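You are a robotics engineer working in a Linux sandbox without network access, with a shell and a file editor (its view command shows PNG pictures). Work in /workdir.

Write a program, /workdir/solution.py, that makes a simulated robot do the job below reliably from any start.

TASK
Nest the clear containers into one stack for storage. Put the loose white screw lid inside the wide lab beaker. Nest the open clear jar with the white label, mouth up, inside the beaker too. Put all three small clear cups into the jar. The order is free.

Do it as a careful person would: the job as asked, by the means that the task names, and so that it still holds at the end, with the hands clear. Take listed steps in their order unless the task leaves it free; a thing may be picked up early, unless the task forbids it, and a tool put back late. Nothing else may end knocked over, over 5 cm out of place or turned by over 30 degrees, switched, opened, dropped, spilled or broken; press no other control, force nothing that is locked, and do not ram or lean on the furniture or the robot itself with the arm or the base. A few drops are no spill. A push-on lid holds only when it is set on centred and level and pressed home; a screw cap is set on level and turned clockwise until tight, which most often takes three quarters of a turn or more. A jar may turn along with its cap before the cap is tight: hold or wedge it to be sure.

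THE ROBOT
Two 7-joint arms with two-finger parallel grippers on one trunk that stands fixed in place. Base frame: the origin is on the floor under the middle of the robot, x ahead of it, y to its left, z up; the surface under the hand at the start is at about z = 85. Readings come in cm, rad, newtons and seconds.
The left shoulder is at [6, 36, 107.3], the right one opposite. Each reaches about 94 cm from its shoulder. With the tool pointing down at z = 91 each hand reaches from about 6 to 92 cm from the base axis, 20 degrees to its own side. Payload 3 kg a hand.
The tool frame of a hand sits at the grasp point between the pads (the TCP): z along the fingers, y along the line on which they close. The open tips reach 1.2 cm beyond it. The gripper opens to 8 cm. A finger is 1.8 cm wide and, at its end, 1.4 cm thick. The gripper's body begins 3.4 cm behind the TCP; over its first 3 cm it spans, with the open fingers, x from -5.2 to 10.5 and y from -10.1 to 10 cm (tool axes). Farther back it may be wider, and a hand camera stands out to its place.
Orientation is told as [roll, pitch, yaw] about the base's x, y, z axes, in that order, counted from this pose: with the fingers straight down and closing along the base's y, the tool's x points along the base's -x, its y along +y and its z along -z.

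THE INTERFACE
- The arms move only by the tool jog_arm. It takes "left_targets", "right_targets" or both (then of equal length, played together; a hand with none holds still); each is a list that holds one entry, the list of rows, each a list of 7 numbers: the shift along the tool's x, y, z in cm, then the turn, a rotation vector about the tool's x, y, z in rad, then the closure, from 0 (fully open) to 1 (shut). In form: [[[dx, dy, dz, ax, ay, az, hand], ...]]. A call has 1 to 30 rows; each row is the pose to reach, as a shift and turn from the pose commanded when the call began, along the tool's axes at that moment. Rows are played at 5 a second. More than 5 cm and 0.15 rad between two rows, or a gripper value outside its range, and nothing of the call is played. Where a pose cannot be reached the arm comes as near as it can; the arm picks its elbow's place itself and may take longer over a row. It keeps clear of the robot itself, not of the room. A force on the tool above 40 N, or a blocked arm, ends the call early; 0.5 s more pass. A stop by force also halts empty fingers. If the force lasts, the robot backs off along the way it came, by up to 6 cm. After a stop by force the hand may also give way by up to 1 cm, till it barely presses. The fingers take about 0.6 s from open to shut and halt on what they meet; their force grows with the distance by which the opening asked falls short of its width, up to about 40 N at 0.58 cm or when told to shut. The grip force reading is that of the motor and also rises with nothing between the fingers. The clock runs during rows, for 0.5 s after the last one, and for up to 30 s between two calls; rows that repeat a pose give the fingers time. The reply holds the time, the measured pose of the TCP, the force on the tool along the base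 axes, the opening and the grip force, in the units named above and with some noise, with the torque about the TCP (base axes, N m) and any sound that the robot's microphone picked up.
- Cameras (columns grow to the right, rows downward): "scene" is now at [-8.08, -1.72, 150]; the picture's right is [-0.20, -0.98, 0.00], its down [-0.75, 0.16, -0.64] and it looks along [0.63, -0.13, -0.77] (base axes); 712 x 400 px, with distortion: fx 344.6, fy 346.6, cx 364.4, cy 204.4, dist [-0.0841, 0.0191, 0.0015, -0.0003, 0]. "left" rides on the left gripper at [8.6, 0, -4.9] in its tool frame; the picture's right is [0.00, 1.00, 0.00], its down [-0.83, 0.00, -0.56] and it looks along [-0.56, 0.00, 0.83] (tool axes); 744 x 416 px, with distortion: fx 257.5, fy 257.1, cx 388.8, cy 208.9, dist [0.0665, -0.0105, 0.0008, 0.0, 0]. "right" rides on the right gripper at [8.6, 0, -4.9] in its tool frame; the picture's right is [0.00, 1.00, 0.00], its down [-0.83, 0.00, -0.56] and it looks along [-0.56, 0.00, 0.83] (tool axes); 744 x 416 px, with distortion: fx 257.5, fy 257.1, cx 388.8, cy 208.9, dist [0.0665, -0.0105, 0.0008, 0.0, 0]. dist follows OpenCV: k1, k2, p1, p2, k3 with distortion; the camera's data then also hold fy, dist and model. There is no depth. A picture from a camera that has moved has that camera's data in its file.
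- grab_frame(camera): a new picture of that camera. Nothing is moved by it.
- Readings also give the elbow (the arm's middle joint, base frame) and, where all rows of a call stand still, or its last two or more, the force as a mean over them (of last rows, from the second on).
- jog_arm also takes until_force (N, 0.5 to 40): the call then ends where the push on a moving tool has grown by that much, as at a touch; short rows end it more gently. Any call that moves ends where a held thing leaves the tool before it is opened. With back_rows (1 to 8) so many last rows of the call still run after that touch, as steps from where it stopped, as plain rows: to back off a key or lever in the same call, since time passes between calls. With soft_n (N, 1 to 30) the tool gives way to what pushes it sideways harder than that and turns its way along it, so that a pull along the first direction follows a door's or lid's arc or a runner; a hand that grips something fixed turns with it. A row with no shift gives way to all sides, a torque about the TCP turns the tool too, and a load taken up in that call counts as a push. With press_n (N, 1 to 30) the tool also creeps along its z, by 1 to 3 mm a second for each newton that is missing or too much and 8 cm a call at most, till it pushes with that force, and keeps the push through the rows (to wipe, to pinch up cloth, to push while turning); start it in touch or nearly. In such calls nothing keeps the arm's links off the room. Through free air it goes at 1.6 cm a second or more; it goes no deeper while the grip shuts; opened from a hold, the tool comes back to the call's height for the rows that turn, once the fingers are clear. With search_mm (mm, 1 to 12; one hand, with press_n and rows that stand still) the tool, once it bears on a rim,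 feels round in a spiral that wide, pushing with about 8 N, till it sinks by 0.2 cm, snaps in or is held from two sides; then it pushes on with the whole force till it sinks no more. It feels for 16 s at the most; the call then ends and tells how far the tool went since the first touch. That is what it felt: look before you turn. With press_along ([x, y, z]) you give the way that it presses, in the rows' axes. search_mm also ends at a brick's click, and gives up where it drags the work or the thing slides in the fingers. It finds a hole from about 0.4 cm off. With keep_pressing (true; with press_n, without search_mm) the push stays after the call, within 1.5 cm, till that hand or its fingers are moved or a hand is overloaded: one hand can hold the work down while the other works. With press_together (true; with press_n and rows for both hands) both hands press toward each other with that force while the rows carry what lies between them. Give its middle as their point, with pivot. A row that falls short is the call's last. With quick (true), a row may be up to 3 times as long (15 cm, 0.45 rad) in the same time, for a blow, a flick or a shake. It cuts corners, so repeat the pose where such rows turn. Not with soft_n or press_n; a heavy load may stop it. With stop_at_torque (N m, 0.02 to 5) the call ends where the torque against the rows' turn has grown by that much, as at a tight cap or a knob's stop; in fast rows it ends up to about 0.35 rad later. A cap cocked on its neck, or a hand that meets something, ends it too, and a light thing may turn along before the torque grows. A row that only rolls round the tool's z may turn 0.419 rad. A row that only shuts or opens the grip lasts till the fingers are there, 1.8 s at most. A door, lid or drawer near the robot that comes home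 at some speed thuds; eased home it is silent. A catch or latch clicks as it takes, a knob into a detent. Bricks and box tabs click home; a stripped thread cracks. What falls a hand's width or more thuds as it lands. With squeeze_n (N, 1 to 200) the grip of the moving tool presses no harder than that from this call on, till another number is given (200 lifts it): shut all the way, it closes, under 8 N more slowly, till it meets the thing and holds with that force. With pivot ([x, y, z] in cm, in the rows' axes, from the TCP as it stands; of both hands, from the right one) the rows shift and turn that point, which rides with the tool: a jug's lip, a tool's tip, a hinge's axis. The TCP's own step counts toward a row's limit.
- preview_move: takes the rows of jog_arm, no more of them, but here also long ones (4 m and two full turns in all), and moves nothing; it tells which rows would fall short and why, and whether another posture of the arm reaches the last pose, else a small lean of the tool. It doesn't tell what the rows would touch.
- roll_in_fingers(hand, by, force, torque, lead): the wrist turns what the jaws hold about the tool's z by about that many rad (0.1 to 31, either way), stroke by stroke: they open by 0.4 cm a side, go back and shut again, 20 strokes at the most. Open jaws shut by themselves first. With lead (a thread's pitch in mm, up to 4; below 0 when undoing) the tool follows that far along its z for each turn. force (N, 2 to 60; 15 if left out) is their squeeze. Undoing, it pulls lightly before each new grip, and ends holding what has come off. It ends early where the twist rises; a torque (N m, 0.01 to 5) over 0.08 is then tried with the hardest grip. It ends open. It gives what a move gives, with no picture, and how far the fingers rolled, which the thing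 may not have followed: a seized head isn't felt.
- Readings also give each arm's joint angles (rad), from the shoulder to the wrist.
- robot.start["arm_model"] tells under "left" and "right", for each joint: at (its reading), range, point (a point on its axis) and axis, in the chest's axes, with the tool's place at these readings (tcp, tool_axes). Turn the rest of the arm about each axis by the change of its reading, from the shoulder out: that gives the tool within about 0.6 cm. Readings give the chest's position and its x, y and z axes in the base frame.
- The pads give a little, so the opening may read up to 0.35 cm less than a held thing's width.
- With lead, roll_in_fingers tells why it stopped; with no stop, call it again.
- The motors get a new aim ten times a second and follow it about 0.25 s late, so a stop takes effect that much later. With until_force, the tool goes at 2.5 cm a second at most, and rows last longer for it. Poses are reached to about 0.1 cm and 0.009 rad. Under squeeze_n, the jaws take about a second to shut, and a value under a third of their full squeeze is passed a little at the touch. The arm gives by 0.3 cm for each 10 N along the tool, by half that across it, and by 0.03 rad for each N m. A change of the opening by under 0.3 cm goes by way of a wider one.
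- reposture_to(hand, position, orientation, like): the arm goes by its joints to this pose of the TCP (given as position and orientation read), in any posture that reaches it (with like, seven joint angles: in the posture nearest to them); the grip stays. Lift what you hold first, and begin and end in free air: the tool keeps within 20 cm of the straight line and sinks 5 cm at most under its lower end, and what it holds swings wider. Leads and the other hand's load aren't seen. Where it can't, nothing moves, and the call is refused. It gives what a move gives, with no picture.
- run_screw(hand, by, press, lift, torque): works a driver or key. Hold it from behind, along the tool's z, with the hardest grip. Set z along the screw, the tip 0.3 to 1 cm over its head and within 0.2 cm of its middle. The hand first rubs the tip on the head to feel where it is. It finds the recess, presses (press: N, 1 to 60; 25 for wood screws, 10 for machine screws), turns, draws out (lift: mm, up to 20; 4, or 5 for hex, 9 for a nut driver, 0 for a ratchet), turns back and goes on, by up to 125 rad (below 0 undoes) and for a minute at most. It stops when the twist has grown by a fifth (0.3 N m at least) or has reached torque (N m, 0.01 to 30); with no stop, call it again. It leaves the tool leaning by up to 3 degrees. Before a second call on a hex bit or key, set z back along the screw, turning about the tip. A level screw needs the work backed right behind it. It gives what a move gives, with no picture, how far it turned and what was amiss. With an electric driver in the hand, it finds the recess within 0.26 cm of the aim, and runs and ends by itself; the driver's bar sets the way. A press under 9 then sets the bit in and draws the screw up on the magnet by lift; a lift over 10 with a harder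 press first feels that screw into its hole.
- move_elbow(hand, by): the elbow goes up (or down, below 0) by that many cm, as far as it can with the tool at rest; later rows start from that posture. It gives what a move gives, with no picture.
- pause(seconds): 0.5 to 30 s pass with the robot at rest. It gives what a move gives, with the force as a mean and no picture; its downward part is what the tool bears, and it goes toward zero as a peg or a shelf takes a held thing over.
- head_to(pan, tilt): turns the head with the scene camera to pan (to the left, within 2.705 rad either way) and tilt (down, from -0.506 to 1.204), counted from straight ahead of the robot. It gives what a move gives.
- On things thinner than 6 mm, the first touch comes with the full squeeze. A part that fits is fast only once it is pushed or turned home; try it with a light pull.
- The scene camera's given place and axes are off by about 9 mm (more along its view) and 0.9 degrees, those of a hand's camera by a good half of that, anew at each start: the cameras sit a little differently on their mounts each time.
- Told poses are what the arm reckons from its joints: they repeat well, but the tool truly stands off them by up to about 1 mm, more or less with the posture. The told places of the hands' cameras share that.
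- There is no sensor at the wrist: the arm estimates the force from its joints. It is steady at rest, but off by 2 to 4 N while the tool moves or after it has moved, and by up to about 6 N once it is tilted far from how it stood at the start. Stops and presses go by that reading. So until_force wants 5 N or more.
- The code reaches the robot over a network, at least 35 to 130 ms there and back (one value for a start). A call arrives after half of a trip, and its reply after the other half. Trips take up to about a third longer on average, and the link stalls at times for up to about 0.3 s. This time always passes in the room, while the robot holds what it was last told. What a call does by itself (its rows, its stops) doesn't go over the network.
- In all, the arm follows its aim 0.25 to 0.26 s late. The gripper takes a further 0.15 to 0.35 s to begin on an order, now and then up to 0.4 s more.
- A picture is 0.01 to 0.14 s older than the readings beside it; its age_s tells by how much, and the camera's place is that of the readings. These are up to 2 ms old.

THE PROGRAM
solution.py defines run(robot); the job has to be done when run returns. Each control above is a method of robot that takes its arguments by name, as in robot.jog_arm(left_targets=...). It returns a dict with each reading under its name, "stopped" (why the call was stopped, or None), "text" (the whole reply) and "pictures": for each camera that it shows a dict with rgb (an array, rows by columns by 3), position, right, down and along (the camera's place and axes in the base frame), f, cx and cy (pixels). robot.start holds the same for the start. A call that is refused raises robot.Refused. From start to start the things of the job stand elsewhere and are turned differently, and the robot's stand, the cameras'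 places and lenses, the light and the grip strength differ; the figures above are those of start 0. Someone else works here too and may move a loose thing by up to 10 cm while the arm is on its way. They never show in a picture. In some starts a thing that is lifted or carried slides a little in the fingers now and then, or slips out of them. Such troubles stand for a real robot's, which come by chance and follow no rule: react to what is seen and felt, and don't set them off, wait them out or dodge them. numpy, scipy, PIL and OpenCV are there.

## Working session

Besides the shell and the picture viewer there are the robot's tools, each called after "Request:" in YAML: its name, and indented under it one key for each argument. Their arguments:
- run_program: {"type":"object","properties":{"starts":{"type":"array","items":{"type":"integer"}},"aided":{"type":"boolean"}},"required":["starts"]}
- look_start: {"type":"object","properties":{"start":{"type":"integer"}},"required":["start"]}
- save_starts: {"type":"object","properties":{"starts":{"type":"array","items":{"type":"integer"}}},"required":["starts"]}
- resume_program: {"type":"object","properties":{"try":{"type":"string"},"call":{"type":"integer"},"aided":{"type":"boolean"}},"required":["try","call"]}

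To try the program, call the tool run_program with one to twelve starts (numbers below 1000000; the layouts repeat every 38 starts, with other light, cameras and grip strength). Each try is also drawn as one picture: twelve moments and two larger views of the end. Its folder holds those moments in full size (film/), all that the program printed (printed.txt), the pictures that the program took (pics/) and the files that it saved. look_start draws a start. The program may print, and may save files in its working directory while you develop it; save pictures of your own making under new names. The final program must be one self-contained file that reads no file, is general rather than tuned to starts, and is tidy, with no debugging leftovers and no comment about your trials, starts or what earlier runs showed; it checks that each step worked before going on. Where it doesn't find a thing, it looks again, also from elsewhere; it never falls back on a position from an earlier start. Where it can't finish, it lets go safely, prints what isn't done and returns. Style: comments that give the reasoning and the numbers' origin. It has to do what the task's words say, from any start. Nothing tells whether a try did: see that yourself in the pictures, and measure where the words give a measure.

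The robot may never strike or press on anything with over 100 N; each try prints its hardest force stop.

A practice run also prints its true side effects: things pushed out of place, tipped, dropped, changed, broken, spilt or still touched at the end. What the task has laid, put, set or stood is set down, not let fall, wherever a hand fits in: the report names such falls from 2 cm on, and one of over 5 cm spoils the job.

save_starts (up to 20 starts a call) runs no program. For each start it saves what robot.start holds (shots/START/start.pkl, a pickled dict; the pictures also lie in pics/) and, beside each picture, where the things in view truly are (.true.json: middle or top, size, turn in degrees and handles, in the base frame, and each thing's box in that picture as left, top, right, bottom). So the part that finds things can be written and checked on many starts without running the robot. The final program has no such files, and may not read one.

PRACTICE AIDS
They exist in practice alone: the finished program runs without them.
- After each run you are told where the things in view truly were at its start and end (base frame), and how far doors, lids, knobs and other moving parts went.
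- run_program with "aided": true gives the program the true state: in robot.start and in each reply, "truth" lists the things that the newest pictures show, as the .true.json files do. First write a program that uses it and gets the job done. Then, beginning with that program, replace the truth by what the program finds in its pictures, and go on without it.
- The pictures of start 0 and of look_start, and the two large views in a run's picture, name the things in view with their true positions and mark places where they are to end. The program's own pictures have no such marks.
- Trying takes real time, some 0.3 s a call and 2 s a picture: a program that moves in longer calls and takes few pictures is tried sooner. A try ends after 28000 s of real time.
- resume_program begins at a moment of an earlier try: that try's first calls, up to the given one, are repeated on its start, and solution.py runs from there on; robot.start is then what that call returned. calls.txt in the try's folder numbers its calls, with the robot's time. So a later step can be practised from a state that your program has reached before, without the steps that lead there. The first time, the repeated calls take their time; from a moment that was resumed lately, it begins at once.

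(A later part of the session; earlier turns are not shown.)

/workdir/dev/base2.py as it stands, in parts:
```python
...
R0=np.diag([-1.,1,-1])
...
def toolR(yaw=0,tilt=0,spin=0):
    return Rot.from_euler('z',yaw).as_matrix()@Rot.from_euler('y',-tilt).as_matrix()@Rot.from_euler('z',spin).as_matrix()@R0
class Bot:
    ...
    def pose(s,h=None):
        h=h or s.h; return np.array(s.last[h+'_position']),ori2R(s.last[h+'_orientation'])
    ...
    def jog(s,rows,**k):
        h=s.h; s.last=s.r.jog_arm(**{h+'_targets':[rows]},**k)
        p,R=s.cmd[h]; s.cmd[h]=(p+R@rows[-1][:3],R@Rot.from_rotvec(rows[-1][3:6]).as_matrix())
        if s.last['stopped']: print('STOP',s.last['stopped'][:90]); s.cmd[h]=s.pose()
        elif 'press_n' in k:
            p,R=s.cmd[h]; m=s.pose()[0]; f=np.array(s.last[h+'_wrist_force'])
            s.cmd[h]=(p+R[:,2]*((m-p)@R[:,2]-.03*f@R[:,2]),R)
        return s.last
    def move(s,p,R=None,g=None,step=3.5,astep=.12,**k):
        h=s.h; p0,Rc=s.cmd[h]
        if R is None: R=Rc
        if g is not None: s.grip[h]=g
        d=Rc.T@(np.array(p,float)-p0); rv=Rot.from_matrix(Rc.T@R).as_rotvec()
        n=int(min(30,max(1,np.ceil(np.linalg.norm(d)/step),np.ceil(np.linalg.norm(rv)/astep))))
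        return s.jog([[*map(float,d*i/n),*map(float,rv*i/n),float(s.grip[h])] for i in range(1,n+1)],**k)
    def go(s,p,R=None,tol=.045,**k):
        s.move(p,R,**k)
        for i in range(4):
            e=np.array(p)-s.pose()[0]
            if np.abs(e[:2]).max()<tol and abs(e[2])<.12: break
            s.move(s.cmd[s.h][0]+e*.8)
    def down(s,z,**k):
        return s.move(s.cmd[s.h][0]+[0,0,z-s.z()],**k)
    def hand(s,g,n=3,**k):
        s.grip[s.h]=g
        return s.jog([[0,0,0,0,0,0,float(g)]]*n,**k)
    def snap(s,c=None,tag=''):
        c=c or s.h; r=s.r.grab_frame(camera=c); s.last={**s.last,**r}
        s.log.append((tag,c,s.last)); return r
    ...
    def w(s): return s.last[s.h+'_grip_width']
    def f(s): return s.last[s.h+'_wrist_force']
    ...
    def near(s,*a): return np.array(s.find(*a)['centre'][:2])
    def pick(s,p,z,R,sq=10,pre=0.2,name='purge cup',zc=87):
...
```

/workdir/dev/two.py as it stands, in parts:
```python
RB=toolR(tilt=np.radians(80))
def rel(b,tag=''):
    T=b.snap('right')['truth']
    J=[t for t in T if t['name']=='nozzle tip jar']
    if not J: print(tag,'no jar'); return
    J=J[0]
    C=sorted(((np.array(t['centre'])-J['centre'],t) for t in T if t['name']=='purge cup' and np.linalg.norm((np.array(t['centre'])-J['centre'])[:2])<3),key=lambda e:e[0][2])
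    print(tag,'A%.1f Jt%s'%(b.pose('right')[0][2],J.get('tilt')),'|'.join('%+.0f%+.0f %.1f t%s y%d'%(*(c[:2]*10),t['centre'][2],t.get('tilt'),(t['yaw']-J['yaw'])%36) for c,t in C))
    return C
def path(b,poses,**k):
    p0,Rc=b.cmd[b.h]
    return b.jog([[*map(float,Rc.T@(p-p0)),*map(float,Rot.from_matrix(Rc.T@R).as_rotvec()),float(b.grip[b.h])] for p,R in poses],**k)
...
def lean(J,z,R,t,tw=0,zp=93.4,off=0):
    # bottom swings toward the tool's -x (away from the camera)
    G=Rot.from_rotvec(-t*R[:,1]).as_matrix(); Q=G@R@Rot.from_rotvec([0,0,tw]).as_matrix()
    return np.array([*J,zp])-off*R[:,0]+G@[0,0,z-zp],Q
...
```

```bash
cd /workdir; cat >> dev/two.py <<'E'
def inj(b,tag=''):
    T=b.snap()['truth']; P,Q=b.pose()
    J=[t for t in T if t['name']=='nozzle tip jar']
    if not J: print(tag,'no jar'); return
    J=J[0]; G=Q@R0
    C=sorted(((G.T@(np.array(t['centre'])-J['centre']),t) for t in T if t['name']=='purge cup' and np.linalg.norm(np.array(t['centre'])-J['centre'])<8),key=lambda e:e[0][2])
    print(tag,'|'.join('%+.0f%+.0f %.1f'%(*(c[:2]*10),c[2]+89.4) for c,t in C)); return [c[2]+89.4 for c,t in C]
def tumble(b,J,tilts=(55,70,85),turns=2):
    R=toolR(); b.move([*J,102],R,g=.1); J=b.near(J,89.4,'nozzle tip jar'); b.go([*J,98.5],R); b.down(94.0); b.hand(1.,squeeze_n=20); inj(b,'grip')
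    P=np.array([62,-12,110.]); b.move([*J,106],R); b.move(P,R)
    for t in tilts:
        T=lambda s:toolR(tilt=np.radians(t),spin=s)
        b.move(P,T(0),astep=.14); inj(b,'t%d'%t)
        for k in range(turns):
            for s in(-1.6,0,1.6,0): b.move(P,T(s),astep=.4)
            inj(b,' roll')
        b.move(P,R,astep=.14); c=inj(b,'up')
        if not c or c[-1]<90.6: break
    b.move([*J,106],R); b.move([*J,95],R); b.down(94.0,step=.3); b.hand(.1); b.down(103); rel(b,'down')
E
cat > dev/e31.py <<'E'
def run(robot):
    b=Bot(robot,{'left':0.,'right':.35}); J=np.array([63.7,3.3])
    tumble(b,J)
    robot.head_to(pan=1.5,tilt=0); b.move([45,-30,125],toolR(tilt=1.2),astep=.14)
E
cat dev/base2.py dev/two.py dev/e31.py > solution.py; tail -5 runs/035_start247/calls.txt;  tail -14 runs/035_start95/calls.txt | tr '\n' ';'
```

```text
57 81.8 s jog_arm
58 83.0 s jog_arm
59 83.2 s grab_frame
60 86.4 s jog_arm
61 88.5 s head_to
34 39.5 s jog_arm;35 40.3 s jog_arm;36 43.0 s jog_arm;37 44.8 s jog_arm;38 47.2 s jog_arm;39 47.3 s grab_frame;40 48.3 s jog_arm;41 50.4 s jog_arm;42 52.0 s jog_arm;43 53.2 s jog_arm;44 53.3 s grab_frame;45 55.4 s jog_arm;46 57.1 s jog_arm;47 57.1 s grab_frame;
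```

Request:
resume_program:
  try: "035_start247"
  call: 59
  aided: true

```text
start 247: the program ran to its end; ended at 167 s after 59 calls; force stops 1, the hardest at 40 N; side effects: tip jar tipped; picture: runs/036_start247/film.png
truly, at the start (base frame, cm): lid middle [61.0, -8.0, 85.7], turned -90.0 degrees; lab beaker middle [59.7, 13.4, 89.7], turned 6.0 degrees; nozzle tip jar middle [64.0, 3.2, 89.4], turned 157.0 degrees; purge cup middle [67.5, -7.4, 87.0], turned 6.0 degrees; purge cup middle [64.9, -25.1, 87.0], turned 107.0 degrees; purge cup middle [58.8, -26.1, 87.0], turned 69.0 degrees; nozzle tip middle [74.0, 19.5, 86.5], turned -90.0 degrees; nozzle tip middle [74.0, 16.0, 86.5], turned -90.0 degrees; nozzle tip middle [74.0, 23.0, 86.5], turned -90.0 degrees; nozzle tip middle [74.0, 12.5, 86.5], turned -90.0 degrees; lab balance tare button middle [84.4, 26.0, 91.1], slid to -0.0 (shut 0.0, open 0.2); lab balance side door middle [96.3, 21.8, 104.2], slid to 0.0 (shut 0.0, open 10.8); white print button middle [94.0, 3.5, 96.6], slid to -0.0 (shut 0.0, open 0.4); printer power switch middle [97.5, 9.5, 97.0], turned to 90.0 degrees (shut 0.0, open 90.0); sponge middle [76.0, -26.0, 86.6]; balance pan middle [96.5, 32.0, 94.3], turned -90.0 degrees
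truly, at the end (base frame, cm): lid middle [61.1, -13.3, 85.7], turned -89.0 degrees; lab beaker middle [59.7, 13.4, 89.7], turned 6.0 degrees; nozzle tip jar middle [72.9, -15.1, 87.7], turned 8.0 degrees; purge cup middle [72.4, -12.1, 87.4], turned -153.0 degrees; purge cup middle [71.7, -7.1, 86.7], turned 21.0 degrees; purge cup middle [58.8, -26.1, 87.0], turned 69.0 degrees; nozzle tip middle [74.0, 23.0, 86.5], turned -90.0 degrees; lot card middle [67.0, 50.0, 85.0], turned -86.0 degrees; nozzle tip middle [74.0, 19.5, 86.5], turned -90.0 degrees
truly, parts that move: lab balance tare button slides from 0 (shut) to 2 (open) mm: -0 at the start, -0 to -0 on the way, -0 at the end; lab balance side door slides from 0 (shut) to 108 (open) mm: 0 at the start, 0 to 0 on the way, 0 at the end; white print button slides from 0 (shut) to 4 (open) mm: -0 at the start, -0 to -0 on the way, -0 at the end; printer power switch turns from 0 (shut) to 90 (open) degrees: 90 at the start, 90 to 90 on the way, 90 at the end; degreaser spray bottle trigger turns from 0 (shut) to 20 (open) degrees: -0 at the start, -0 to -0 on the way, -0 at the end
grip +1-0 91.9|-1-0 94.4
t55 +2+0 92.0|-0+0 94.5
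 roll +2-0 92.0|-1-0 94.6
 roll +2-0 92.0|+0-0 94.6
up +1+1 92.0|-0-0 94.7
t70 +1-0 92.0|-1-1 94.7
 roll +1-0 92.0|-1-1 94.7
 roll +1+1 92.0|-0-0 94.7
up +2-0 92.0|+0-1 94.6
t85 +2-0 92.0|-0-0 94.7
 roll +2+2 92.1|-1-1 94.7
 roll +2+2 92.0|-2+1 95.0
up +3+2 92.0|-1-0 94.8
STOP stopped in row 4 (right hand): the force on the tool passed its limit at 40 N (the reading
down A103.1 Jt91
```

```bash
cd /workdir; python3 - <<'E'
s=open('dev/base2.py').read()
s=s.replace("""        elif 'press_n' in k:""","""        elif np.linalg.norm(s.pose()[0]-s.cmd[h][0])>1.5 or Rot.from_matrix(s.pose()[1].T@s.cmd[h][1]).magnitude()>.1:
            print('SHORT',s.last['text'][-200:]); s.cmd[h]=s.pose()
        elif 'press_n' in k:""")
open('dev/base2.py','w').write(s)
E
cat > dev/e32.py <<'E'
def rx(a): return Rot.from_rotvec([a,0,0]).as_matrix()
def rz(a): return Rot.from_rotvec([0,0,a]).as_matrix()
BETA=np.radians(13); G=rx(BETA)
def state(b,tag):
    T=b.snap('right')['truth']; J=[t for t in T if t['name']=='nozzle tip jar'][0]
    C=sorted(((G.T@(np.array(t['centre'])-J['centre'])+[0,0,89.4],t) for t in T if t['name']=='purge cup' and np.linalg.norm(np.array(t['centre'])-J['centre'])<9 and (t['centre'][2]>87.3)),key=lambda e:e[0][2])
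    if tag: print(tag,'Jt%s'%J['tilt'],'|'.join('%+.0f%+.0f %.1f t%s y%d'%(*(c[:2]*10),c[2],t['tilt'],(t['yaw']-J['yaw'])%36) for c,t in C))
    return np.array(J['centre'])+G@[0,0,4.4],[c[2] for c,t in C]
def at(M,h,t=.11,tw=0):
    Q=rx(BETA-t); return M+Q@[0,0,h],Q@rz(tw)@toolR()
def screw(b,M,h,hend,feed=.15,amp=.14,fmax=3,n=16,t=.12,stop=None):
    f0=b.f()[2]
    for rev in range(n):
        dz=feed if b.f()[2]-f0<fmax else 0
        path(b,[at(M,h-dz*i/8,t,amp*np.sin(i*np.pi/4)) for i in range(1,9)]); h-=dz
        c=state(b,'f%.0f h%.1f'%(b.f()[2]-f0,h) if rev%4==3 else '')[1]
        if h<hend or b.last['stopped'] or (stop and stop(c)): break
    state(b,'end%d h%.1f f%.0f'%(rev,h,b.f()[2]-f0)); return h
def run(robot):
    b=Bot(robot); R=toolR(); W=np.array([59.3,-1])
    rng=np.random.default_rng(int(robot.start['pictures']['scene']['rgb'].sum()))
    b.h='left'; b.move([45,30,118],R)
    b.h='right'; J=np.array([64,3.])
    a=b.pick(J,94.1,R,sq=20,pre=.1,name='nozzle tip jar',zc=89.4)
    b.move([*a,94.6],R); b.go([*W,94.6],R); b.down(94.05,step=.3); b.hand(.1); b.down(104); J=b.near(W,89.4,'nozzle tip jar'); b.move([62,-22,108],R)
    b.h='left'; b.move([46,10,112],RB,astep=.14); b.move([48,J[1],92.5],RB); b.go([J[0]-4,J[1],91.2],RB); b.go([*J,90.5],RB,step=1)
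    b.hand(1.,squeeze_n=25); E=np.array([J[0],J[1]-2.8,85]); p=b.cmd['left'][0]-E
    path(b,[(E+rx(BETA*k/5)@p-[0,0,.01*k],rx(BETA*k/5)@RB) for k in range(1,6)]); b.h='right'; top=0
    for i,a in enumerate(([68,-7],[65,-25],[59,-26])):
        b.move([*a,106],R,step=4.5)
        a=b.pick(np.array(a),89.65,R,sq=15); b.move([*a,91],R); b.move([66,-9,91],R); b.move([66,-9,103],R); b.move([*J,103],R)
        if b.w()<3: return
        M=state(b,'')[0]+[*rng.normal(0,.04,2),0]; h=max(3.5,top-93.8+2.6+4.6); b.move(*at(M,h+1,.06)); b.go(*at(M,h,.06))
        if b.w()<3: return
        if top>91.6 or i==2:
            h=top-93.8+2.6+3.; b.move(*at(M,h),step=.4); state(b,'in')
            h=screw(b,M,h,1.75,stop=lambda c:i==1 and c[0]<88)
        if i<2 and state(b,'')[1][:1]<[88] or i==0: b.move(*at(M,1.7),step=.4)
        b.hand(.35); b.move(*at(M,10)); top=state(b,'put')[1][-1]
        if top>93 and i<2: break
E
cat dev/base2.py dev/two.py dev/e32.py > solution.py
```

```text
(no output)
```

Request:
run_program:
  starts: [95,133,171,209,247]
  aided: true

```text
start 95: the program ran to its end; ended at 119 s after 104 calls; force stops 0; side effects: tip jar is still touched; picture: runs/037_start95/film.png
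truly, at the start (base frame, cm): lid middle [61.0, -8.0, 85.7], turned -90.0 degrees; lab beaker middle [59.7, 13.4, 89.7], turned 7.0 degrees; nozzle tip jar middle [64.0, 3.2, 89.4], turned 157.0 degrees; purge cup middle [67.5, -7.4, 87.0], turned 6.0 degrees; purge cup middle [64.9, -25.1, 87.0], turned 107.0 degrees; purge cup middle [58.8, -26.1, 87.0], turned 69.0 degrees; sponge middle [76.0, -26.0, 86.6]; nozzle tip middle [74.0, 16.0, 86.5], turned -90.0 degrees; nozzle tip middle [74.0, 19.5, 86.5], turned -90.0 degrees; nozzle tip middle [74.0, 12.5, 86.5], turned -90.0 degrees; lid middle [86.0, -12.0, 97.3], turned -90.0 degrees; nozzle tip middle [74.0, 23.0, 86.5], turned -90.0 degrees; degreaser spray bottle trigger middle [93.0, -34.9, 103.0], turned to -0.0 degrees (shut 0.0, open 20.0); lab balance tare button middle [84.4, 26.0, 91.1], slid to -0.0 (shut 0.0, open 0.2)
truly, at the end (base frame, cm): lid middle [61.0, -8.0, 85.7], turned -90.0 degrees; lab beaker middle [59.7, 13.4, 89.7], turned 7.0 degrees; nozzle tip jar middle [59.3, -2.1, 89.8], turned 158.0 degrees; purge cup middle [59.2, -1.9, 87.9], turned 11.0 degrees; purge cup middle [59.2, -2.4, 90.5], turned 116.0 degrees; purge cup middle [59.3, -2.8, 92.9], turned 73.0 degrees; nozzle tip middle [74.0, 12.5, 86.5], turned -90.0 degrees; nozzle tip middle [74.0, 16.0, 86.5], turned -90.0 degrees; nozzle tip middle [74.0, 19.5, 86.5], turned -90.0 degrees; alcohol bottle middle [86.0, -12.0, 91.4], turned -90.0 degrees; lid middle [86.0, -12.0, 97.3], turned -90.0 degrees; sponge middle [76.0, -26.0, 86.6]; nozzle tip middle [74.0, 23.0, 86.5], turned -90.0 degrees; white print button middle [94.0, 3.5, 96.6], slid to -0.0 (shut 0.0, open 0.4); lab balance tare button middle [84.4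, 26.0, 91.1], slid to -0.0 (shut 0.0, open 0.2); label printer middle [96.3, 5.5, 90.5], turned -90.0 degrees
truly, parts that move: degreaser spray bottle trigger turns from 0 (shut) to 20 (open) degrees: -0 at the start, -0 to -0 on the way, -0 at the end; lab balance tare button slides from 0 (shut) to 2 (open) mm: -0 at the start, -0 to -0 on the way, -0 at the end; white print button slides from 0 (shut) to 4 (open) mm: -0 at the start, -0 to -0 on the way, -0 at the end; printer power switch turns from 0 (shut) to 90 (open) degrees: 90 at the start, 90 to 90 on the way, 90 at the end
put Jt13 +2-4 87.4 t13 y35
put Jt13 -1-4 87.4 t13 y2|-1-3 91.2 t4 y32
in Jt13 -1-4 87.5 t13 y2|-1-3 91.2 t5 y31|+0+1 94.2 t7 y19
f-0 h2.4 Jt13 +0-4 87.5 t13 y1|+0-2 91.0 t5 y28|+0+0 93.6 t7 y20
f1 h1.8 Jt13 +0-4 87.5 t13 y0|+1-3 90.7 t5 y26|+0+0 93.1 t7 y21
end8 h1.7 f-1 Jt13 +0-4 87.4 t13 y0|+0-3 90.5 t5 y29|+0+1 92.9 t7 y22
put Jt13 -1-2 87.5 t11 y33|-1-1 90.1 t10 y30|+0+0 92.6 t10 y23

start 133: the program ran to its end; ended at 147 s after 118 calls; force stops 0; side effects: tip jar is still touched; picture: runs/037_start133/film.png
truly, at the start (base frame, cm): lid middle [61.0, -8.0, 85.7], turned -90.0 degrees; lab beaker middle [59.7, 13.4, 89.7], turned 6.0 degrees; nozzle tip jar middle [64.0, 3.2, 89.4], turned 157.0 degrees; purge cup middle [67.5, -7.4, 87.0], turned 6.0 degrees; purge cup middle [64.9, -25.1, 87.0], turned 107.0 degrees; purge cup middle [58.8, -26.1, 87.0], turned 69.0 degrees; degreaser spray bottle trigger middle [93.0, -34.9, 103.0], turned to -0.0 degrees (shut 0.0, open 20.0); lid middle [86.0, -12.0, 97.3], turned -90.0 degrees; nozzle tip middle [74.0, 23.0, 86.5], turned -90.0 degrees; nozzle tip middle [74.0, 19.5, 86.5], turned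 -90.0 degrees; nozzle tip middle [74.0, 16.0, 86.5], turned -90.0 degrees; sponge middle [76.0, -26.0, 86.6]; nozzle tip middle [74.0, 12.5, 86.5], turned -90.0 degrees; lab balance tare button middle [84.4, 26.0, 91.1], slid to -0.0 (shut 0.0, open 0.2); degreaser spray bottle middle [92.0, -32.0, 96.2], turned 110.0 degrees; alcohol bottle middle [86.0, -12.0, 91.4], turned -90.0 degrees
truly, at the end (base frame, cm): lid middle [61.0, -8.0, 85.7], turned -90.0 degrees; lab beaker middle [59.7, 13.4, 89.7], turned 6.0 degrees; nozzle tip jar middle [59.3, -2.1, 89.7], turned 165.0 degrees; purge cup middle [59.0, -2.3, 87.8], turned 23.0 degrees; purge cup middle [59.5, -2.9, 92.1], turned 115.0 degrees; purge cup middle [59.5, -3.1, 94.5], turned 72.0 degrees; nozzle tip middle [74.0, 12.5, 86.5], turned -90.0 degrees; nozzle tip middle [74.0, 16.0, 86.5], turned -90.0 degrees; nozzle tip middle [74.0, 19.5, 86.5], turned -90.0 degrees; alcohol bottle middle [86.0, -12.0, 91.4], turned -90.0 degrees; lid middle [86.0, -12.0, 97.3], turned -90.0 degrees; sponge middle [76.0, -26.0, 86.6]; nozzle tip middle [74.0, 23.0, 86.5], turned -90.0 degrees; white print button middle [94.0, 3.5, 96.6], slid to -0.0 (shut 0.0, open 0.4); lab balance tare button middle [84.4, 26.0, 91.1], slid to -0.0 (shut 0.0, open 0.2); label printer middle [96.3, 5.5, 90.5], turned -90.0 degrees
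truly, parts that move: degreaser spray bottle trigger turns from 0 (shut) to 20 (open) degrees: -0 at the start, -0 to -0 on the way, -0 at the end; lab balance tare button slides from 0 (shut) to 2 (open) mm: -0 at the start, -0 to -0 on the way, -0 at the end; white print button slides from 0 (shut) to 4 (open) mm: -0 at the start, -0 to -0 on the way, -0 at the end; printer power switch turns from 0 (shut) to 90 (open) degrees: 90 at the start, 90 to 90 on the way, 90 at the end
put Jt14 -3-7 87.6 t7 y1
put Jt14 -3-6 87.6 t7 y2|+1-3 92.0 t5 y18
in Jt14 -3-7 87.6 t8 y2|+1-4 92.0 t6 y17|+1-0 95.1 t7 y16
f-0 h3.2 Jt14 -3-6 87.6 t7 y2|+1-2 91.9 t7 y16|+1+0 94.4 t6 y17
f5 h2.9 Jt14 -3-7 87.6 t8 y1|+1-3 92.0 t6 y15|+2-1 94.4 t6 y15
f4 h2.9 Jt14 -3-6 87.6 t8 y2|+2-3 91.9 t6 y20|+2+0 94.3 t6 y14
f5 h2.8 Jt14 -3-6 87.6 t8 y1|+2-2 91.9 t6 y21|+2+1 94.2 t6 y13
end15 h2.8 f5 Jt14 -3-6 87.6 t8 y1|+2-2 91.9 t6 y21|+2+1 94.2 t6 y13
put Jt14 -3-6 87.6 t8 y2|+2-2 91.9 t6 y22|+2+1 94.3 t6 y15

start 171: the program ran to its end; ended at 111 s after 99 calls; force stops 0; side effects: tip jar is still touched; picture: runs/037_start171/film.png
truly, at the start (base frame, cm): lid middle [61.0, -8.0, 85.7], turned -90.0 degrees; lab beaker middle [59.7, 13.4, 89.7], turned 6.0 degrees; nozzle tip jar middle [64.0, 3.2, 89.4], turned 157.0 degrees; purge cup middle [67.5, -7.4, 87.0], turned 6.0 degrees; purge cup middle [64.9, -25.1, 87.0], turned 107.0 degrees; purge cup middle [58.8, -26.1, 87.0], turned 69.0 degrees; degreaser spray bottle trigger middle [93.0, -34.9, 103.0], turned to -0.0 degrees (shut 0.0, open 20.0); lid middle [86.0, -12.0, 97.3], turned -90.0 degrees; sponge middle [76.0, -26.0, 86.6]; degreaser spray bottle middle [92.0, -32.0, 96.2], turned 110.0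 degrees; alcohol bottle middle [86.0, -12.0, 91.4], turned -90.0 degrees; nozzle tip middle [74.0, 16.0, 86.5], turned -90.0 degrees; nozzle tip middle [74.0, 19.5, 86.5], turned -90.0 degrees; nozzle tip middle [74.0, 12.5, 86.5], turned -90.0 degrees; nozzle tip middle [74.0, 23.0, 86.5], turned -90.0 degrees
truly, at the end (base frame, cm): lid middle [61.0, -8.0, 85.7], turned -90.0 degrees; lab beaker middle [59.7, 13.4, 89.7], turned 6.0 degrees; nozzle tip jar middle [59.2, -2.0, 89.8], turned 162.0 degrees; purge cup middle [59.4, -2.8, 92.3], turned -5.0 degrees; purge cup middle [59.5, -3.1, 94.7], turned 107.0 degrees; purge cup middle [58.8, -26.1, 87.0], turned 69.0 degrees; nozzle tip middle [74.0, 12.5, 86.5], turned -90.0 degrees; nozzle tip middle [74.0, 16.0, 86.5], turned -90.0 degrees; nozzle tip middle [74.0, 19.5, 86.5], turned -90.0 degrees; alcohol bottle middle [86.0, -12.0, 91.4], turned -90.0 degrees; lid middle [86.0, -12.0, 97.3], turned -90.0 degrees; sponge middle [76.0, -26.0, 86.6]; nozzle tip middle [74.0, 23.0, 86.5], turned -90.0 degrees; white print button middle [94.0, 3.5, 96.6], slid to -0.0 (shut 0.0, open 0.4); lab balance tare button middle [84.4, 26.0, 91.1], slid to -0.0 (shut 0.0, open 0.2); label printer middle [96.3, 5.5, 90.5], turned -90.0 degrees
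truly, parts that move: degreaser spray bottle trigger turns from 0 (shut) to 20 (open) degrees: -0 at the start, -0 to -0 on the way, -0 at the end; white print button slides from 0 (shut) to 4 (open) mm: -0 at the start, -0 to -0 on the way, -0 at the end; lab balance tare button slides from 0 (shut) to 2 (open) mm: -0 at the start, -0 to -0 on the way, -0 at the end; printer power switch turns from 0 (shut) to 90 (open) degrees: 90 at the start, 90 to 90 on the way, 90 at the end
put Jt13 +0-2 92.0 t5 y19
in Jt13 +0-2 92.0 t5 y19|+0+2 95.1 t7 y22
f2 h3.2 Jt13 +0-2 91.9 t5 y18|+0+1 94.5 t6 y22
f4 h2.8 Jt13 +1-2 91.9 t5 y18|+1+1 94.3 t6 y19
f3 h2.5 Jt13 +2-2 91.9 t5 y15|+2+0 94.3 t6 y20
f3 h2.3 Jt13 +1-2 91.9 t6 y13|+2+1 94.3 t6 y17
end15 h2.3 f3 Jt13 +1-2 91.9 t6 y13|+2+1 94.3 t6 y17
put Jt13 +2-2 92.0 t6 y13|+3+0 94.4 t6 y17

start 209: the program ran to its end; ended at 141 s after 116 calls; force stops 0; side effects: tip jar is still touched; picture: runs/037_start209/film.png
truly, at the start (base frame, cm): lid middle [61.0, -8.0, 85.7], turned -90.0 degrees; lab beaker middle [59.7, 13.4, 89.7], turned 6.0 degrees; nozzle tip jar middle [64.0, 3.2, 89.4], turned 157.0 degrees; purge cup middle [67.5, -7.4, 87.0], turned 6.0 degrees; purge cup middle [64.9, -25.1, 87.0], turned 107.0 degrees; purge cup middle [58.8, -26.1, 87.0], turned 69.0 degrees; nozzle tip middle [74.0, 23.0, 86.5], turned -90.0 degrees; nozzle tip middle [74.0, 19.5, 86.5], turned -90.0 degrees; lab balance tare button middle [84.4, 26.0, 91.1], slid to -0.0 (shut 0.0, open 0.2); nozzle tip middle [74.0, 16.0, 86.5], turned -90.0 degrees; nozzle tip middle [74.0, 12.5, 86.5], turned -90.0 degrees; lab balance side door middle [96.3, 21.8, 104.2], slid to 0.0 (shut 0.0, open 10.8);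 pre-inked stamp middle [74.5, 47.0, 88.7], turned -85.0 degrees; balance pan middle [96.5, 32.0, 94.3], turned -90.0 degrees; white print button middle [94.0, 3.5, 96.6], slid to -0.0 (shut 0.0, open 0.4); lot card middle [67.0, 50.0, 85.0], turned -86.0 degrees
truly, at the end (base frame, cm): lid middle [61.0, -8.0, 85.7], turned -90.0 degrees; lab beaker middle [59.7, 13.4, 89.7], turned 6.0 degrees; nozzle tip jar middle [59.4, -2.1, 89.8], turned 158.0 degrees; purge cup middle [59.4, -2.1, 87.8], turned 0.0 degrees; purge cup middle [59.4, -2.6, 91.1], turned 116.0 degrees; purge cup middle [59.5, -2.9, 93.5], turned 73.0 degrees; nozzle tip middle [74.0, 12.5, 86.5], turned -90.0 degrees; nozzle tip middle [74.0, 16.0, 86.5], turned -90.0 degrees; nozzle tip middle [74.0, 19.5, 86.5], turned -90.0 degrees; alcohol bottle middle [86.0, -12.0, 91.4], turned -90.0 degrees; lid middle [86.0, -12.0, 97.3], turned -90.0 degrees; sponge middle [76.0, -26.0, 86.6]; nozzle tip middle [74.0, 23.0, 86.5], turned -90.0 degrees; lab balance tare button middle [84.4, 26.0, 91.1], slid to -0.0 (shut 0.0, open 0.2); label printer middle [96.3, 5.5, 90.5], turned -90.0 degrees; printer power switch middle [97.5, 9.5, 97.0], turned to 90.0 degrees (shut 0.0, open 90.0)
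truly, parts that move: lab balance tare button slides from 0 (shut) to 2 (open) mm: -0 at the start, -0 to -0 on the way, -0 at the end; lab balance side door slides from 0 (shut) to 108 (open) mm: 0 at the start, 0 to 0 on the way, 0 at the end; white print button slides from 0 (shut) to 4 (open) mm: -0 at the start, -0 to -0 on the way, -0 at the end; degreaser spray bottle trigger turns from 0 (shut) to 20 (open) degrees: -0 at the start, -0 to -0 on the way, -0 at the end; printer power switch turns from 0 (shut) to 90 (open) degrees: 90 at the start, 90 to 90 on the way, 90 at the end
put Jt13 -1-7 87.6 t6 y27
put Jt13 -1-4 87.4 t13 y26|-1-3 91.2 t4 y29
in Jt13 -1-4 87.4 t13 y26|+0-2 91.2 t5 y29|+0+1 94.2 t6 y19
f2 h2.4 Jt13 -1-4 87.4 t13 y26|+0-2 91.1 t5 y28|+0+1 93.7 t5 y21
f3 h2.1 Jt13 -1-4 87.4 t13 y26|+0-2 91.0 t5 y29|+0+1 93.4 t5 y22
f3 h1.8 Jt13 +0-4 87.5 t13 y23|+0-3 90.8 t4 y29|+1+0 93.1 t4 y23
end14 h1.7 f5 Jt13 +0-4 87.5 t13 y22|+1-2 90.7 t4 y30|+1+1 93.1 t5 y22
put Jt13 +0-4 87.5 t13 y22|+0-2 90.8 t6 y30|+1+0 93.1 t6 y23

start 247: the program ran to its end; ended at 131 s after 109 calls; force stops 0; side effects: tip jar is still touched; picture: runs/037_start247/film.png
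truly, at the start (base frame, cm): lid middle [61.0, -8.0, 85.7], turned -90.0 degrees; lab beaker middle [59.7, 13.4, 89.7], turned 6.0 degrees; nozzle tip jar middle [64.0, 3.2, 89.4], turned 157.0 degrees; purge cup middle [67.5, -7.4, 87.0], turned 6.0 degrees; purge cup middle [64.9, -25.1, 87.0], turned 107.0 degrees; purge cup middle [58.8, -26.1, 87.0], turned 69.0 degrees; nozzle tip middle [74.0, 19.5, 86.5], turned -90.0 degrees; nozzle tip middle [74.0, 16.0, 86.5], turned -90.0 degrees; nozzle tip middle [74.0, 23.0, 86.5], turned -90.0 degrees; nozzle tip middle [74.0, 12.5, 86.5], turned -90.0 degrees; lab balance tare button middle [84.4, 26.0, 91.1], slid to -0.0 (shut 0.0, open 0.2); lab balance side door middle [96.3, 21.8, 104.2], slid to 0.0 (shut 0.0, open 10.8); white print button middle [94.0, 3.5, 96.6], slid to -0.0 (shut 0.0, open 0.4); printer power switch middle [97.5, 9.5, 97.0], turned to 90.0 degrees (shut 0.0, open 90.0); sponge middle [76.0, -26.0, 86.6]; balance pan middle [96.5, 32.0, 94.3], turned -90.0 degrees
truly, at the end (base frame, cm): lid middle [61.0, -8.0, 85.7], turned -90.0 degrees; lab beaker middle [59.7, 13.4, 89.7], turned 6.0 degrees; nozzle tip jar middle [59.4, -2.1, 89.8], turned 158.0 degrees; purge cup middle [59.4, -2.1, 87.8], turned 8.0 degrees; purge cup middle [59.4, -2.6, 91.1], turned 115.0 degrees; purge cup middle [59.4, -2.9, 93.4], turned 73.0 degrees; nozzle tip middle [74.0, 12.5, 86.5], turned -90.0 degrees; nozzle tip middle [74.0, 16.0, 86.5], turned -90.0 degrees; nozzle tip middle [74.0, 19.5, 86.5], turned -90.0 degrees; alcohol bottle middle [86.0, -12.0, 91.4], turned -90.0 degrees; lid middle [86.0, -12.0, 97.3], turned -90.0 degrees; sponge middle [76.0, -26.0, 86.6]; nozzle tip middle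 [74.0, 23.0, 86.5], turned -90.0 degrees; white print button middle [94.0, 3.5, 96.6], slid to -0.0 (shut 0.0, open 0.4); lab balance tare button middle [84.4, 26.0, 91.1], slid to -0.0 (shut 0.0, open 0.2); label printer middle [96.3, 5.5, 90.5], turned -90.0 degrees
truly, parts that move: lab balance tare button slides from 0 (shut) to 2 (open) mm: -0 at the start, -0 to -0 on the way, -0 at the end; lab balance side door slides from 0 (shut) to 108 (open) mm: 0 at the start, 0 to 0 on the way, 0 at the end; white print button slides from 0 (shut) to 4 (open) mm: -0 at the start, -0 to -0 on the way, -0 at the end; printer power switch turns from 0 (shut) to 90 (open) degrees: 90 at the start, 90 to 90 on the way, 90 at the end
put Jt13 +1-5 87.5 t12 y30
put Jt13 -1-4 87.5 t13 y33|-1-3 91.2 t7 y32
in Jt13 -1-4 87.5 t13 y34|+0-3 91.3 t5 y32|+0-0 94.2 t7 y19
f1 h2.4 Jt13 -1-4 87.5 t13 y33|+0-3 91.1 t5 y30|-1+1 93.7 t6 y20
f1 h2.0 Jt13 +0-4 87.5 t13 y32|+0-3 90.9 t5 y29|+0-0 93.3 t6 y22
end10 h1.7 f2 Jt13 +0-4 87.5 t13 y30|+0-3 90.7 t5 y29|+0+0 93.0 t6 y22
put Jt13 +0-4 87.5 t13 y30|+0-3 90.8 t6 y29|+0+0 93.1 t6 y23
```

```bash
cd /workdir; python3 - <<'E'
s=open('dev/e32.py').read()
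open('dev/lean.py','w').write(s[:s.index('def screw')])
E
cat > dev/e33.py <<'E'
def screw(b,M,h,hend,feed=.1,amp=.55,fmax=3,n=14,t=.12,stop=None):
    f0=b.f()[2]; tw=0
    for rev in range(n):
        dz=feed if b.f()[2]-f0<fmax else 0
        tw1=amp*(-1)**rev
        path(b,[at(M,h-dz*i/8,t,tw+(tw1-tw)*i/8) for i in range(1,9)]); h-=dz; tw=tw1
        c=state(b,'f%.0f h%.1f'%(b.f()[2]-f0,h))[1]
        if h<hend or b.last['stopped'] or (stop and stop(c)): break
    b.move(*at(M,h,t)); return h
def run(robot):
    b=Bot(robot,{'left':1.,'right':1.}); M,c=state(b,'start')
    h=(b.pose()[0]-M)@rx(BETA-.11)[:,2]; b.go(*at(M,h))
    screw(b,M,h,1.75,stop=lambda c:not any(91.4<z<92.3 for z in c))
E
cat dev/base2.py dev/two.py dev/lean.py dev/e33.py > solution.py; sed -n 59,64p runs/037_start171/calls.txt | tr '\n' ';';  sed -n 79,84p runs/037_start133/calls.txt | tr '\n' ';'
```

```text
59 69.4 s jog_arm;60 70.2 s jog_arm;61 71.7 s jog_arm;62 71.8 s grab_frame;63 73.9 s jog_arm;64 74.0 s grab_frame;79 101.9 s jog_arm;80 102.8 s jog_arm;81 104.5 s jog_arm;82 104.6 s grab_frame;83 106.9 s jog_arm;84 107.0 s grab_frame;
```

Request:
resume_program:
  try: "037_start171"
  call: 62
  aided: true

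```text
start 171: the program ran to its end; ended at 108 s after 32 calls; force stops 0; side effects: cup is still touched; tip jar is still touched; picture: runs/038_start171/film.png
truly, at the start (base frame, cm): lid middle [61.0, -8.0, 85.7], turned -90.0 degrees; lab beaker middle [59.7, 13.4, 89.7], turned 6.0 degrees; nozzle tip jar middle [64.0, 3.2, 89.4], turned 157.0 degrees; purge cup middle [67.5, -7.4, 87.0], turned 6.0 degrees; purge cup middle [64.9, -25.1, 87.0], turned 107.0 degrees; purge cup middle [58.8, -26.1, 87.0], turned 69.0 degrees; degreaser spray bottle trigger middle [93.0, -34.9, 103.0], turned to -0.0 degrees (shut 0.0, open 20.0); lid middle [86.0, -12.0, 97.3], turned -90.0 degrees; sponge middle [76.0, -26.0, 86.6]; degreaser spray bottle middle [92.0, -32.0, 96.2], turned 110.0 degrees; alcohol bottle middle [86.0, -12.0, 91.4], turned -90.0 degrees; nozzle tip middle [74.0, 16.0, 86.5], turned -90.0 degrees; nozzle tip middle [74.0, 19.5, 86.5], turned -90.0 degrees; nozzle tip middle [74.0, 12.5, 86.5], turned -90.0 degrees; nozzle tip middle [74.0, 23.0, 86.5], turned -90.0 degrees
truly, at the end (base frame, cm): lid middle [61.0, -8.0, 85.7], turned -90.0 degrees; lab beaker middle [59.7, 13.4, 89.7], turned 6.0 degrees; nozzle tip jar middle [59.2, -1.9, 89.8], turned 161.0 degrees; purge cup middle [59.3, -2.6, 92.4], turned 6.0 degrees; purge cup middle [59.4, -3.0, 94.7], turned 105.0 degrees; purge cup middle [58.8, -26.1, 87.0], turned 69.0 degrees; nozzle tip middle [74.0, 12.5, 86.5], turned -90.0 degrees; nozzle tip middle [74.0, 16.0, 86.5], turned -90.0 degrees; nozzle tip middle [74.0, 19.5, 86.5], turned -90.0 degrees; lid middle [86.0, -12.0, 97.3], turned -90.0 degrees; alcohol bottle middle [86.0, -12.0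, 91.4], turned -90.0 degrees; sponge middle [76.0, -26.0, 86.6]; nozzle tip middle [74.0, 23.0, 86.5], turned -90.0 degrees; white print button middle [94.0, 3.5, 96.6], slid to -0.0 (shut 0.0, open 0.4); lab balance tare button middle [84.4, 26.0, 91.1], slid to -0.0 (shut 0.0, open 0.2); label printer middle [96.3, 5.5, 90.5], turned -90.0 degrees
truly, parts that move: degreaser spray bottle trigger turns from 0 (shut) to 20 (open) degrees: -0 at the start, -0 to -0 on the way, -0 at the end; white print button slides from 0 (shut) to 4 (open) mm: -0 at the start, -0 to -0 on the way, -0 at the end; lab balance tare button slides from 0 (shut) to 2 (open) mm: -0 at the start, -0 to -0 on the way, -0 at the end; printer power switch turns from 0 (shut) to 90 (open) degrees: 90 at the start, 90 to 90 on the way, 90 at the end
start Jt13 +0-2 92.0 t5 y19|+0+2 95.1 t7 y22
f-0 h3.8 Jt13 +0-2 92.0 t5 y19|+0+2 95.0 t6 y17
f-0 h3.7 Jt13 +0-2 92.0 t5 y19|-1+1 94.9 t6 y26
f-1 h3.6 Jt13 +1-2 91.9 t5 y19|+0+1 94.7 t6 y17
f-1 h3.5 Jt13 +0-3 91.9 t5 y18|+0+1 94.5 t5 y26
f0 h3.4 Jt13 +0-2 92.0 t5 y18|+0+1 94.6 t6 y17
f-0 h3.3 Jt13 +0-2 92.0 t6 y17|+0+2 94.5 t5 y26
f3 h3.2 Jt13 +1-2 91.9 t6 y18|+1+0 94.4 t7 y17
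f0 h3.1 Jt13 +0-2 92.0 t6 y15|+0+1 94.4 t6 y5
f3 h3.0 Jt13 +0-2 92.0 t5 y16|+0+0 94.4 t7 y19
f2 h3.0 Jt13 +1-2 92.1 t7 y2|+0+2 94.5 t5 y0
f2 h2.9 Jt13 +0-1 92.1 t9 y27|+1+2 94.5 t9 y19
f3 h2.8 Jt13 +1-1 92.0 t9 y3|+0+1 94.4 t9 y28
f1 h2.8 Jt12 +0+0 92.1 t10 y35|+1+1 94.4 t10 y16
f4 h2.7 Jt13 +1+0 92.1 t12 y20|+0+1 94.4 t11 y29
```

Request:
resume_program:
  try: "037_start133"
  call: 82
  aided: true

```text
start 133: the program ran to its end; ended at 145 s after 33 calls; force stops 0; side effects: cup is still touched; tip jar is still touched; picture: runs/039_start133/film.png
truly, at the start (base frame, cm): lid middle [61.0, -8.0, 85.7], turned -90.0 degrees; lab beaker middle [59.7, 13.4, 89.7], turned 6.0 degrees; nozzle tip jar middle [64.0, 3.2, 89.4], turned 157.0 degrees; purge cup middle [67.5, -7.4, 87.0], turned 6.0 degrees; purge cup middle [64.9, -25.1, 87.0], turned 107.0 degrees; purge cup middle [58.8, -26.1, 87.0], turned 69.0 degrees; degreaser spray bottle trigger middle [93.0, -34.9, 103.0], turned to -0.0 degrees (shut 0.0, open 20.0); lid middle [86.0, -12.0, 97.3], turned -90.0 degrees; nozzle tip middle [74.0, 23.0, 86.5], turned -90.0 degrees; nozzle tip middle [74.0, 19.5, 86.5], turned -90.0 degrees; nozzle tip middle [74.0, 16.0, 86.5], turned -90.0 degrees; sponge middle [76.0, -26.0, 86.6]; nozzle tip middle [74.0, 12.5, 86.5], turned -90.0 degrees; lab balance tare button middle [84.4, 26.0, 91.1], slid to -0.0 (shut 0.0, open 0.2); degreaser spray bottle middle [92.0, -32.0, 96.2], turned 110.0 degrees; alcohol bottle middle [86.0, -12.0, 91.4], turned -90.0 degrees
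truly, at the end (base frame, cm): lid middle [61.0, -8.0, 85.7], turned -90.0 degrees; lab beaker middle [59.7, 13.4, 89.7], turned 6.0 degrees; nozzle tip jar middle [59.2, -2.0, 89.7], turned 165.0 degrees; purge cup middle [59.0, -2.3, 87.8], turned 22.0 degrees; purge cup middle [59.4, -2.7, 91.6], turned 120.0 degrees; purge cup middle [59.4, -3.0, 94.1], turned 71.0 degrees; nozzle tip middle [74.0, 12.5, 86.5], turned -90.0 degrees; nozzle tip middle [74.0, 16.0, 86.5], turned -90.0 degrees; nozzle tip middle [74.0, 19.5, 86.5], turned -90.0 degrees; lid middle [86.0, -12.0, 97.3], turned -90.0 degrees; alcohol bottle middle [86.0, -12.0, 91.4], turned -90.0 degrees; sponge middle [76.0, -26.0, 86.6]; nozzle tip middle [74.0, 23.0, 86.5], turned -90.0 degrees; white print button middle [94.0, 3.5, 96.6], slid to -0.0 (shut 0.0, open 0.4); lab balance tare button middle [84.4, 26.0, 91.1], slid to -0.0 (shut 0.0, open 0.2); label printer middle [96.3, 5.5, 90.5], turned -90.0 degrees
truly, parts that move: degreaser spray bottle trigger turns from 0 (shut) to 20 (open) degrees: -0 at the start, -0 to -0 on the way, -0 at the end; lab balance tare button slides from 0 (shut) to 2 (open) mm: -0 at the start, -0 to -0 on the way, -0 at the end; white print button slides from 0 (shut) to 4 (open) mm: -0 at the start, -0 to -0 on the way, -0 at the end; printer power switch turns from 0 (shut) to 90 (open) degrees: 90 at the start, 90 to 90 on the way, 90 at the end
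start Jt14 -3-7 87.6 t8 y2|+1-4 92.0 t5 y17|+1-0 95.1 t7 y16
f-1 h3.8 Jt14 -3-7 87.6 t8 y2|+2-1 91.9 t10 y18|+1+1 94.9 t8 y12
f-1 h3.7 Jt14 -3-6 87.6 t8 y2|+1-1 91.9 t8 y18|+0+1 94.8 t5 y21
f-0 h3.6 Jt14 -3-7 87.6 t7 y2|+1-2 91.8 t10 y19|+0+1 94.7 t8 y13
f0 h3.5 Jt14 -3-7 87.6 t7 y2|+1-3 91.8 t9 y19|+0+1 94.6 t5 y21
f1 h3.4 Jt14 -2-7 87.6 t7 y2|+1-3 91.8 t9 y20|+0+1 94.5 t7 y13
f1 h3.3 Jt14 -2-7 87.6 t7 y2|+1-3 91.8 t9 y20|+0+0 94.4 t5 y22
f1 h3.2 Jt14 -2-6 87.5 t7 y2|+1-3 91.8 t8 y20|+0+0 94.3 t7 y13
f1 h3.1 Jt14 -2-6 87.5 t7 y2|+1-2 91.8 t8 y20|+1+1 94.2 t7 y28
f2 h3.0 Jt14 -3-6 87.6 t8 y1|+2-3 91.8 t5 y23|+2+1 94.3 t6 y7
f2 h2.9 Jt14 -3-6 87.6 t7 y2|+1-3 91.8 t6 y22|+1+1 94.2 t5 y25
f3 h2.8 Jt14 -3-6 87.6 t7 y2|+2-2 91.7 t6 y29|+2+2 94.1 t5 y3
f3 h2.8 Jt14 -3-7 87.6 t8 y2|+3-3 91.6 t7 y24|+2+1 94.1 t5 y21
f1 h2.7 Jt14 -2-6 87.6 t7 y2|+3-2 91.5 t6 y31|+2+0 94.0 t6 y9
f4 h2.6 Jt14 -2-6 87.6 t10 y0|+3-2 91.5 t7 y24|+2+0 93.9 t6 y19
```

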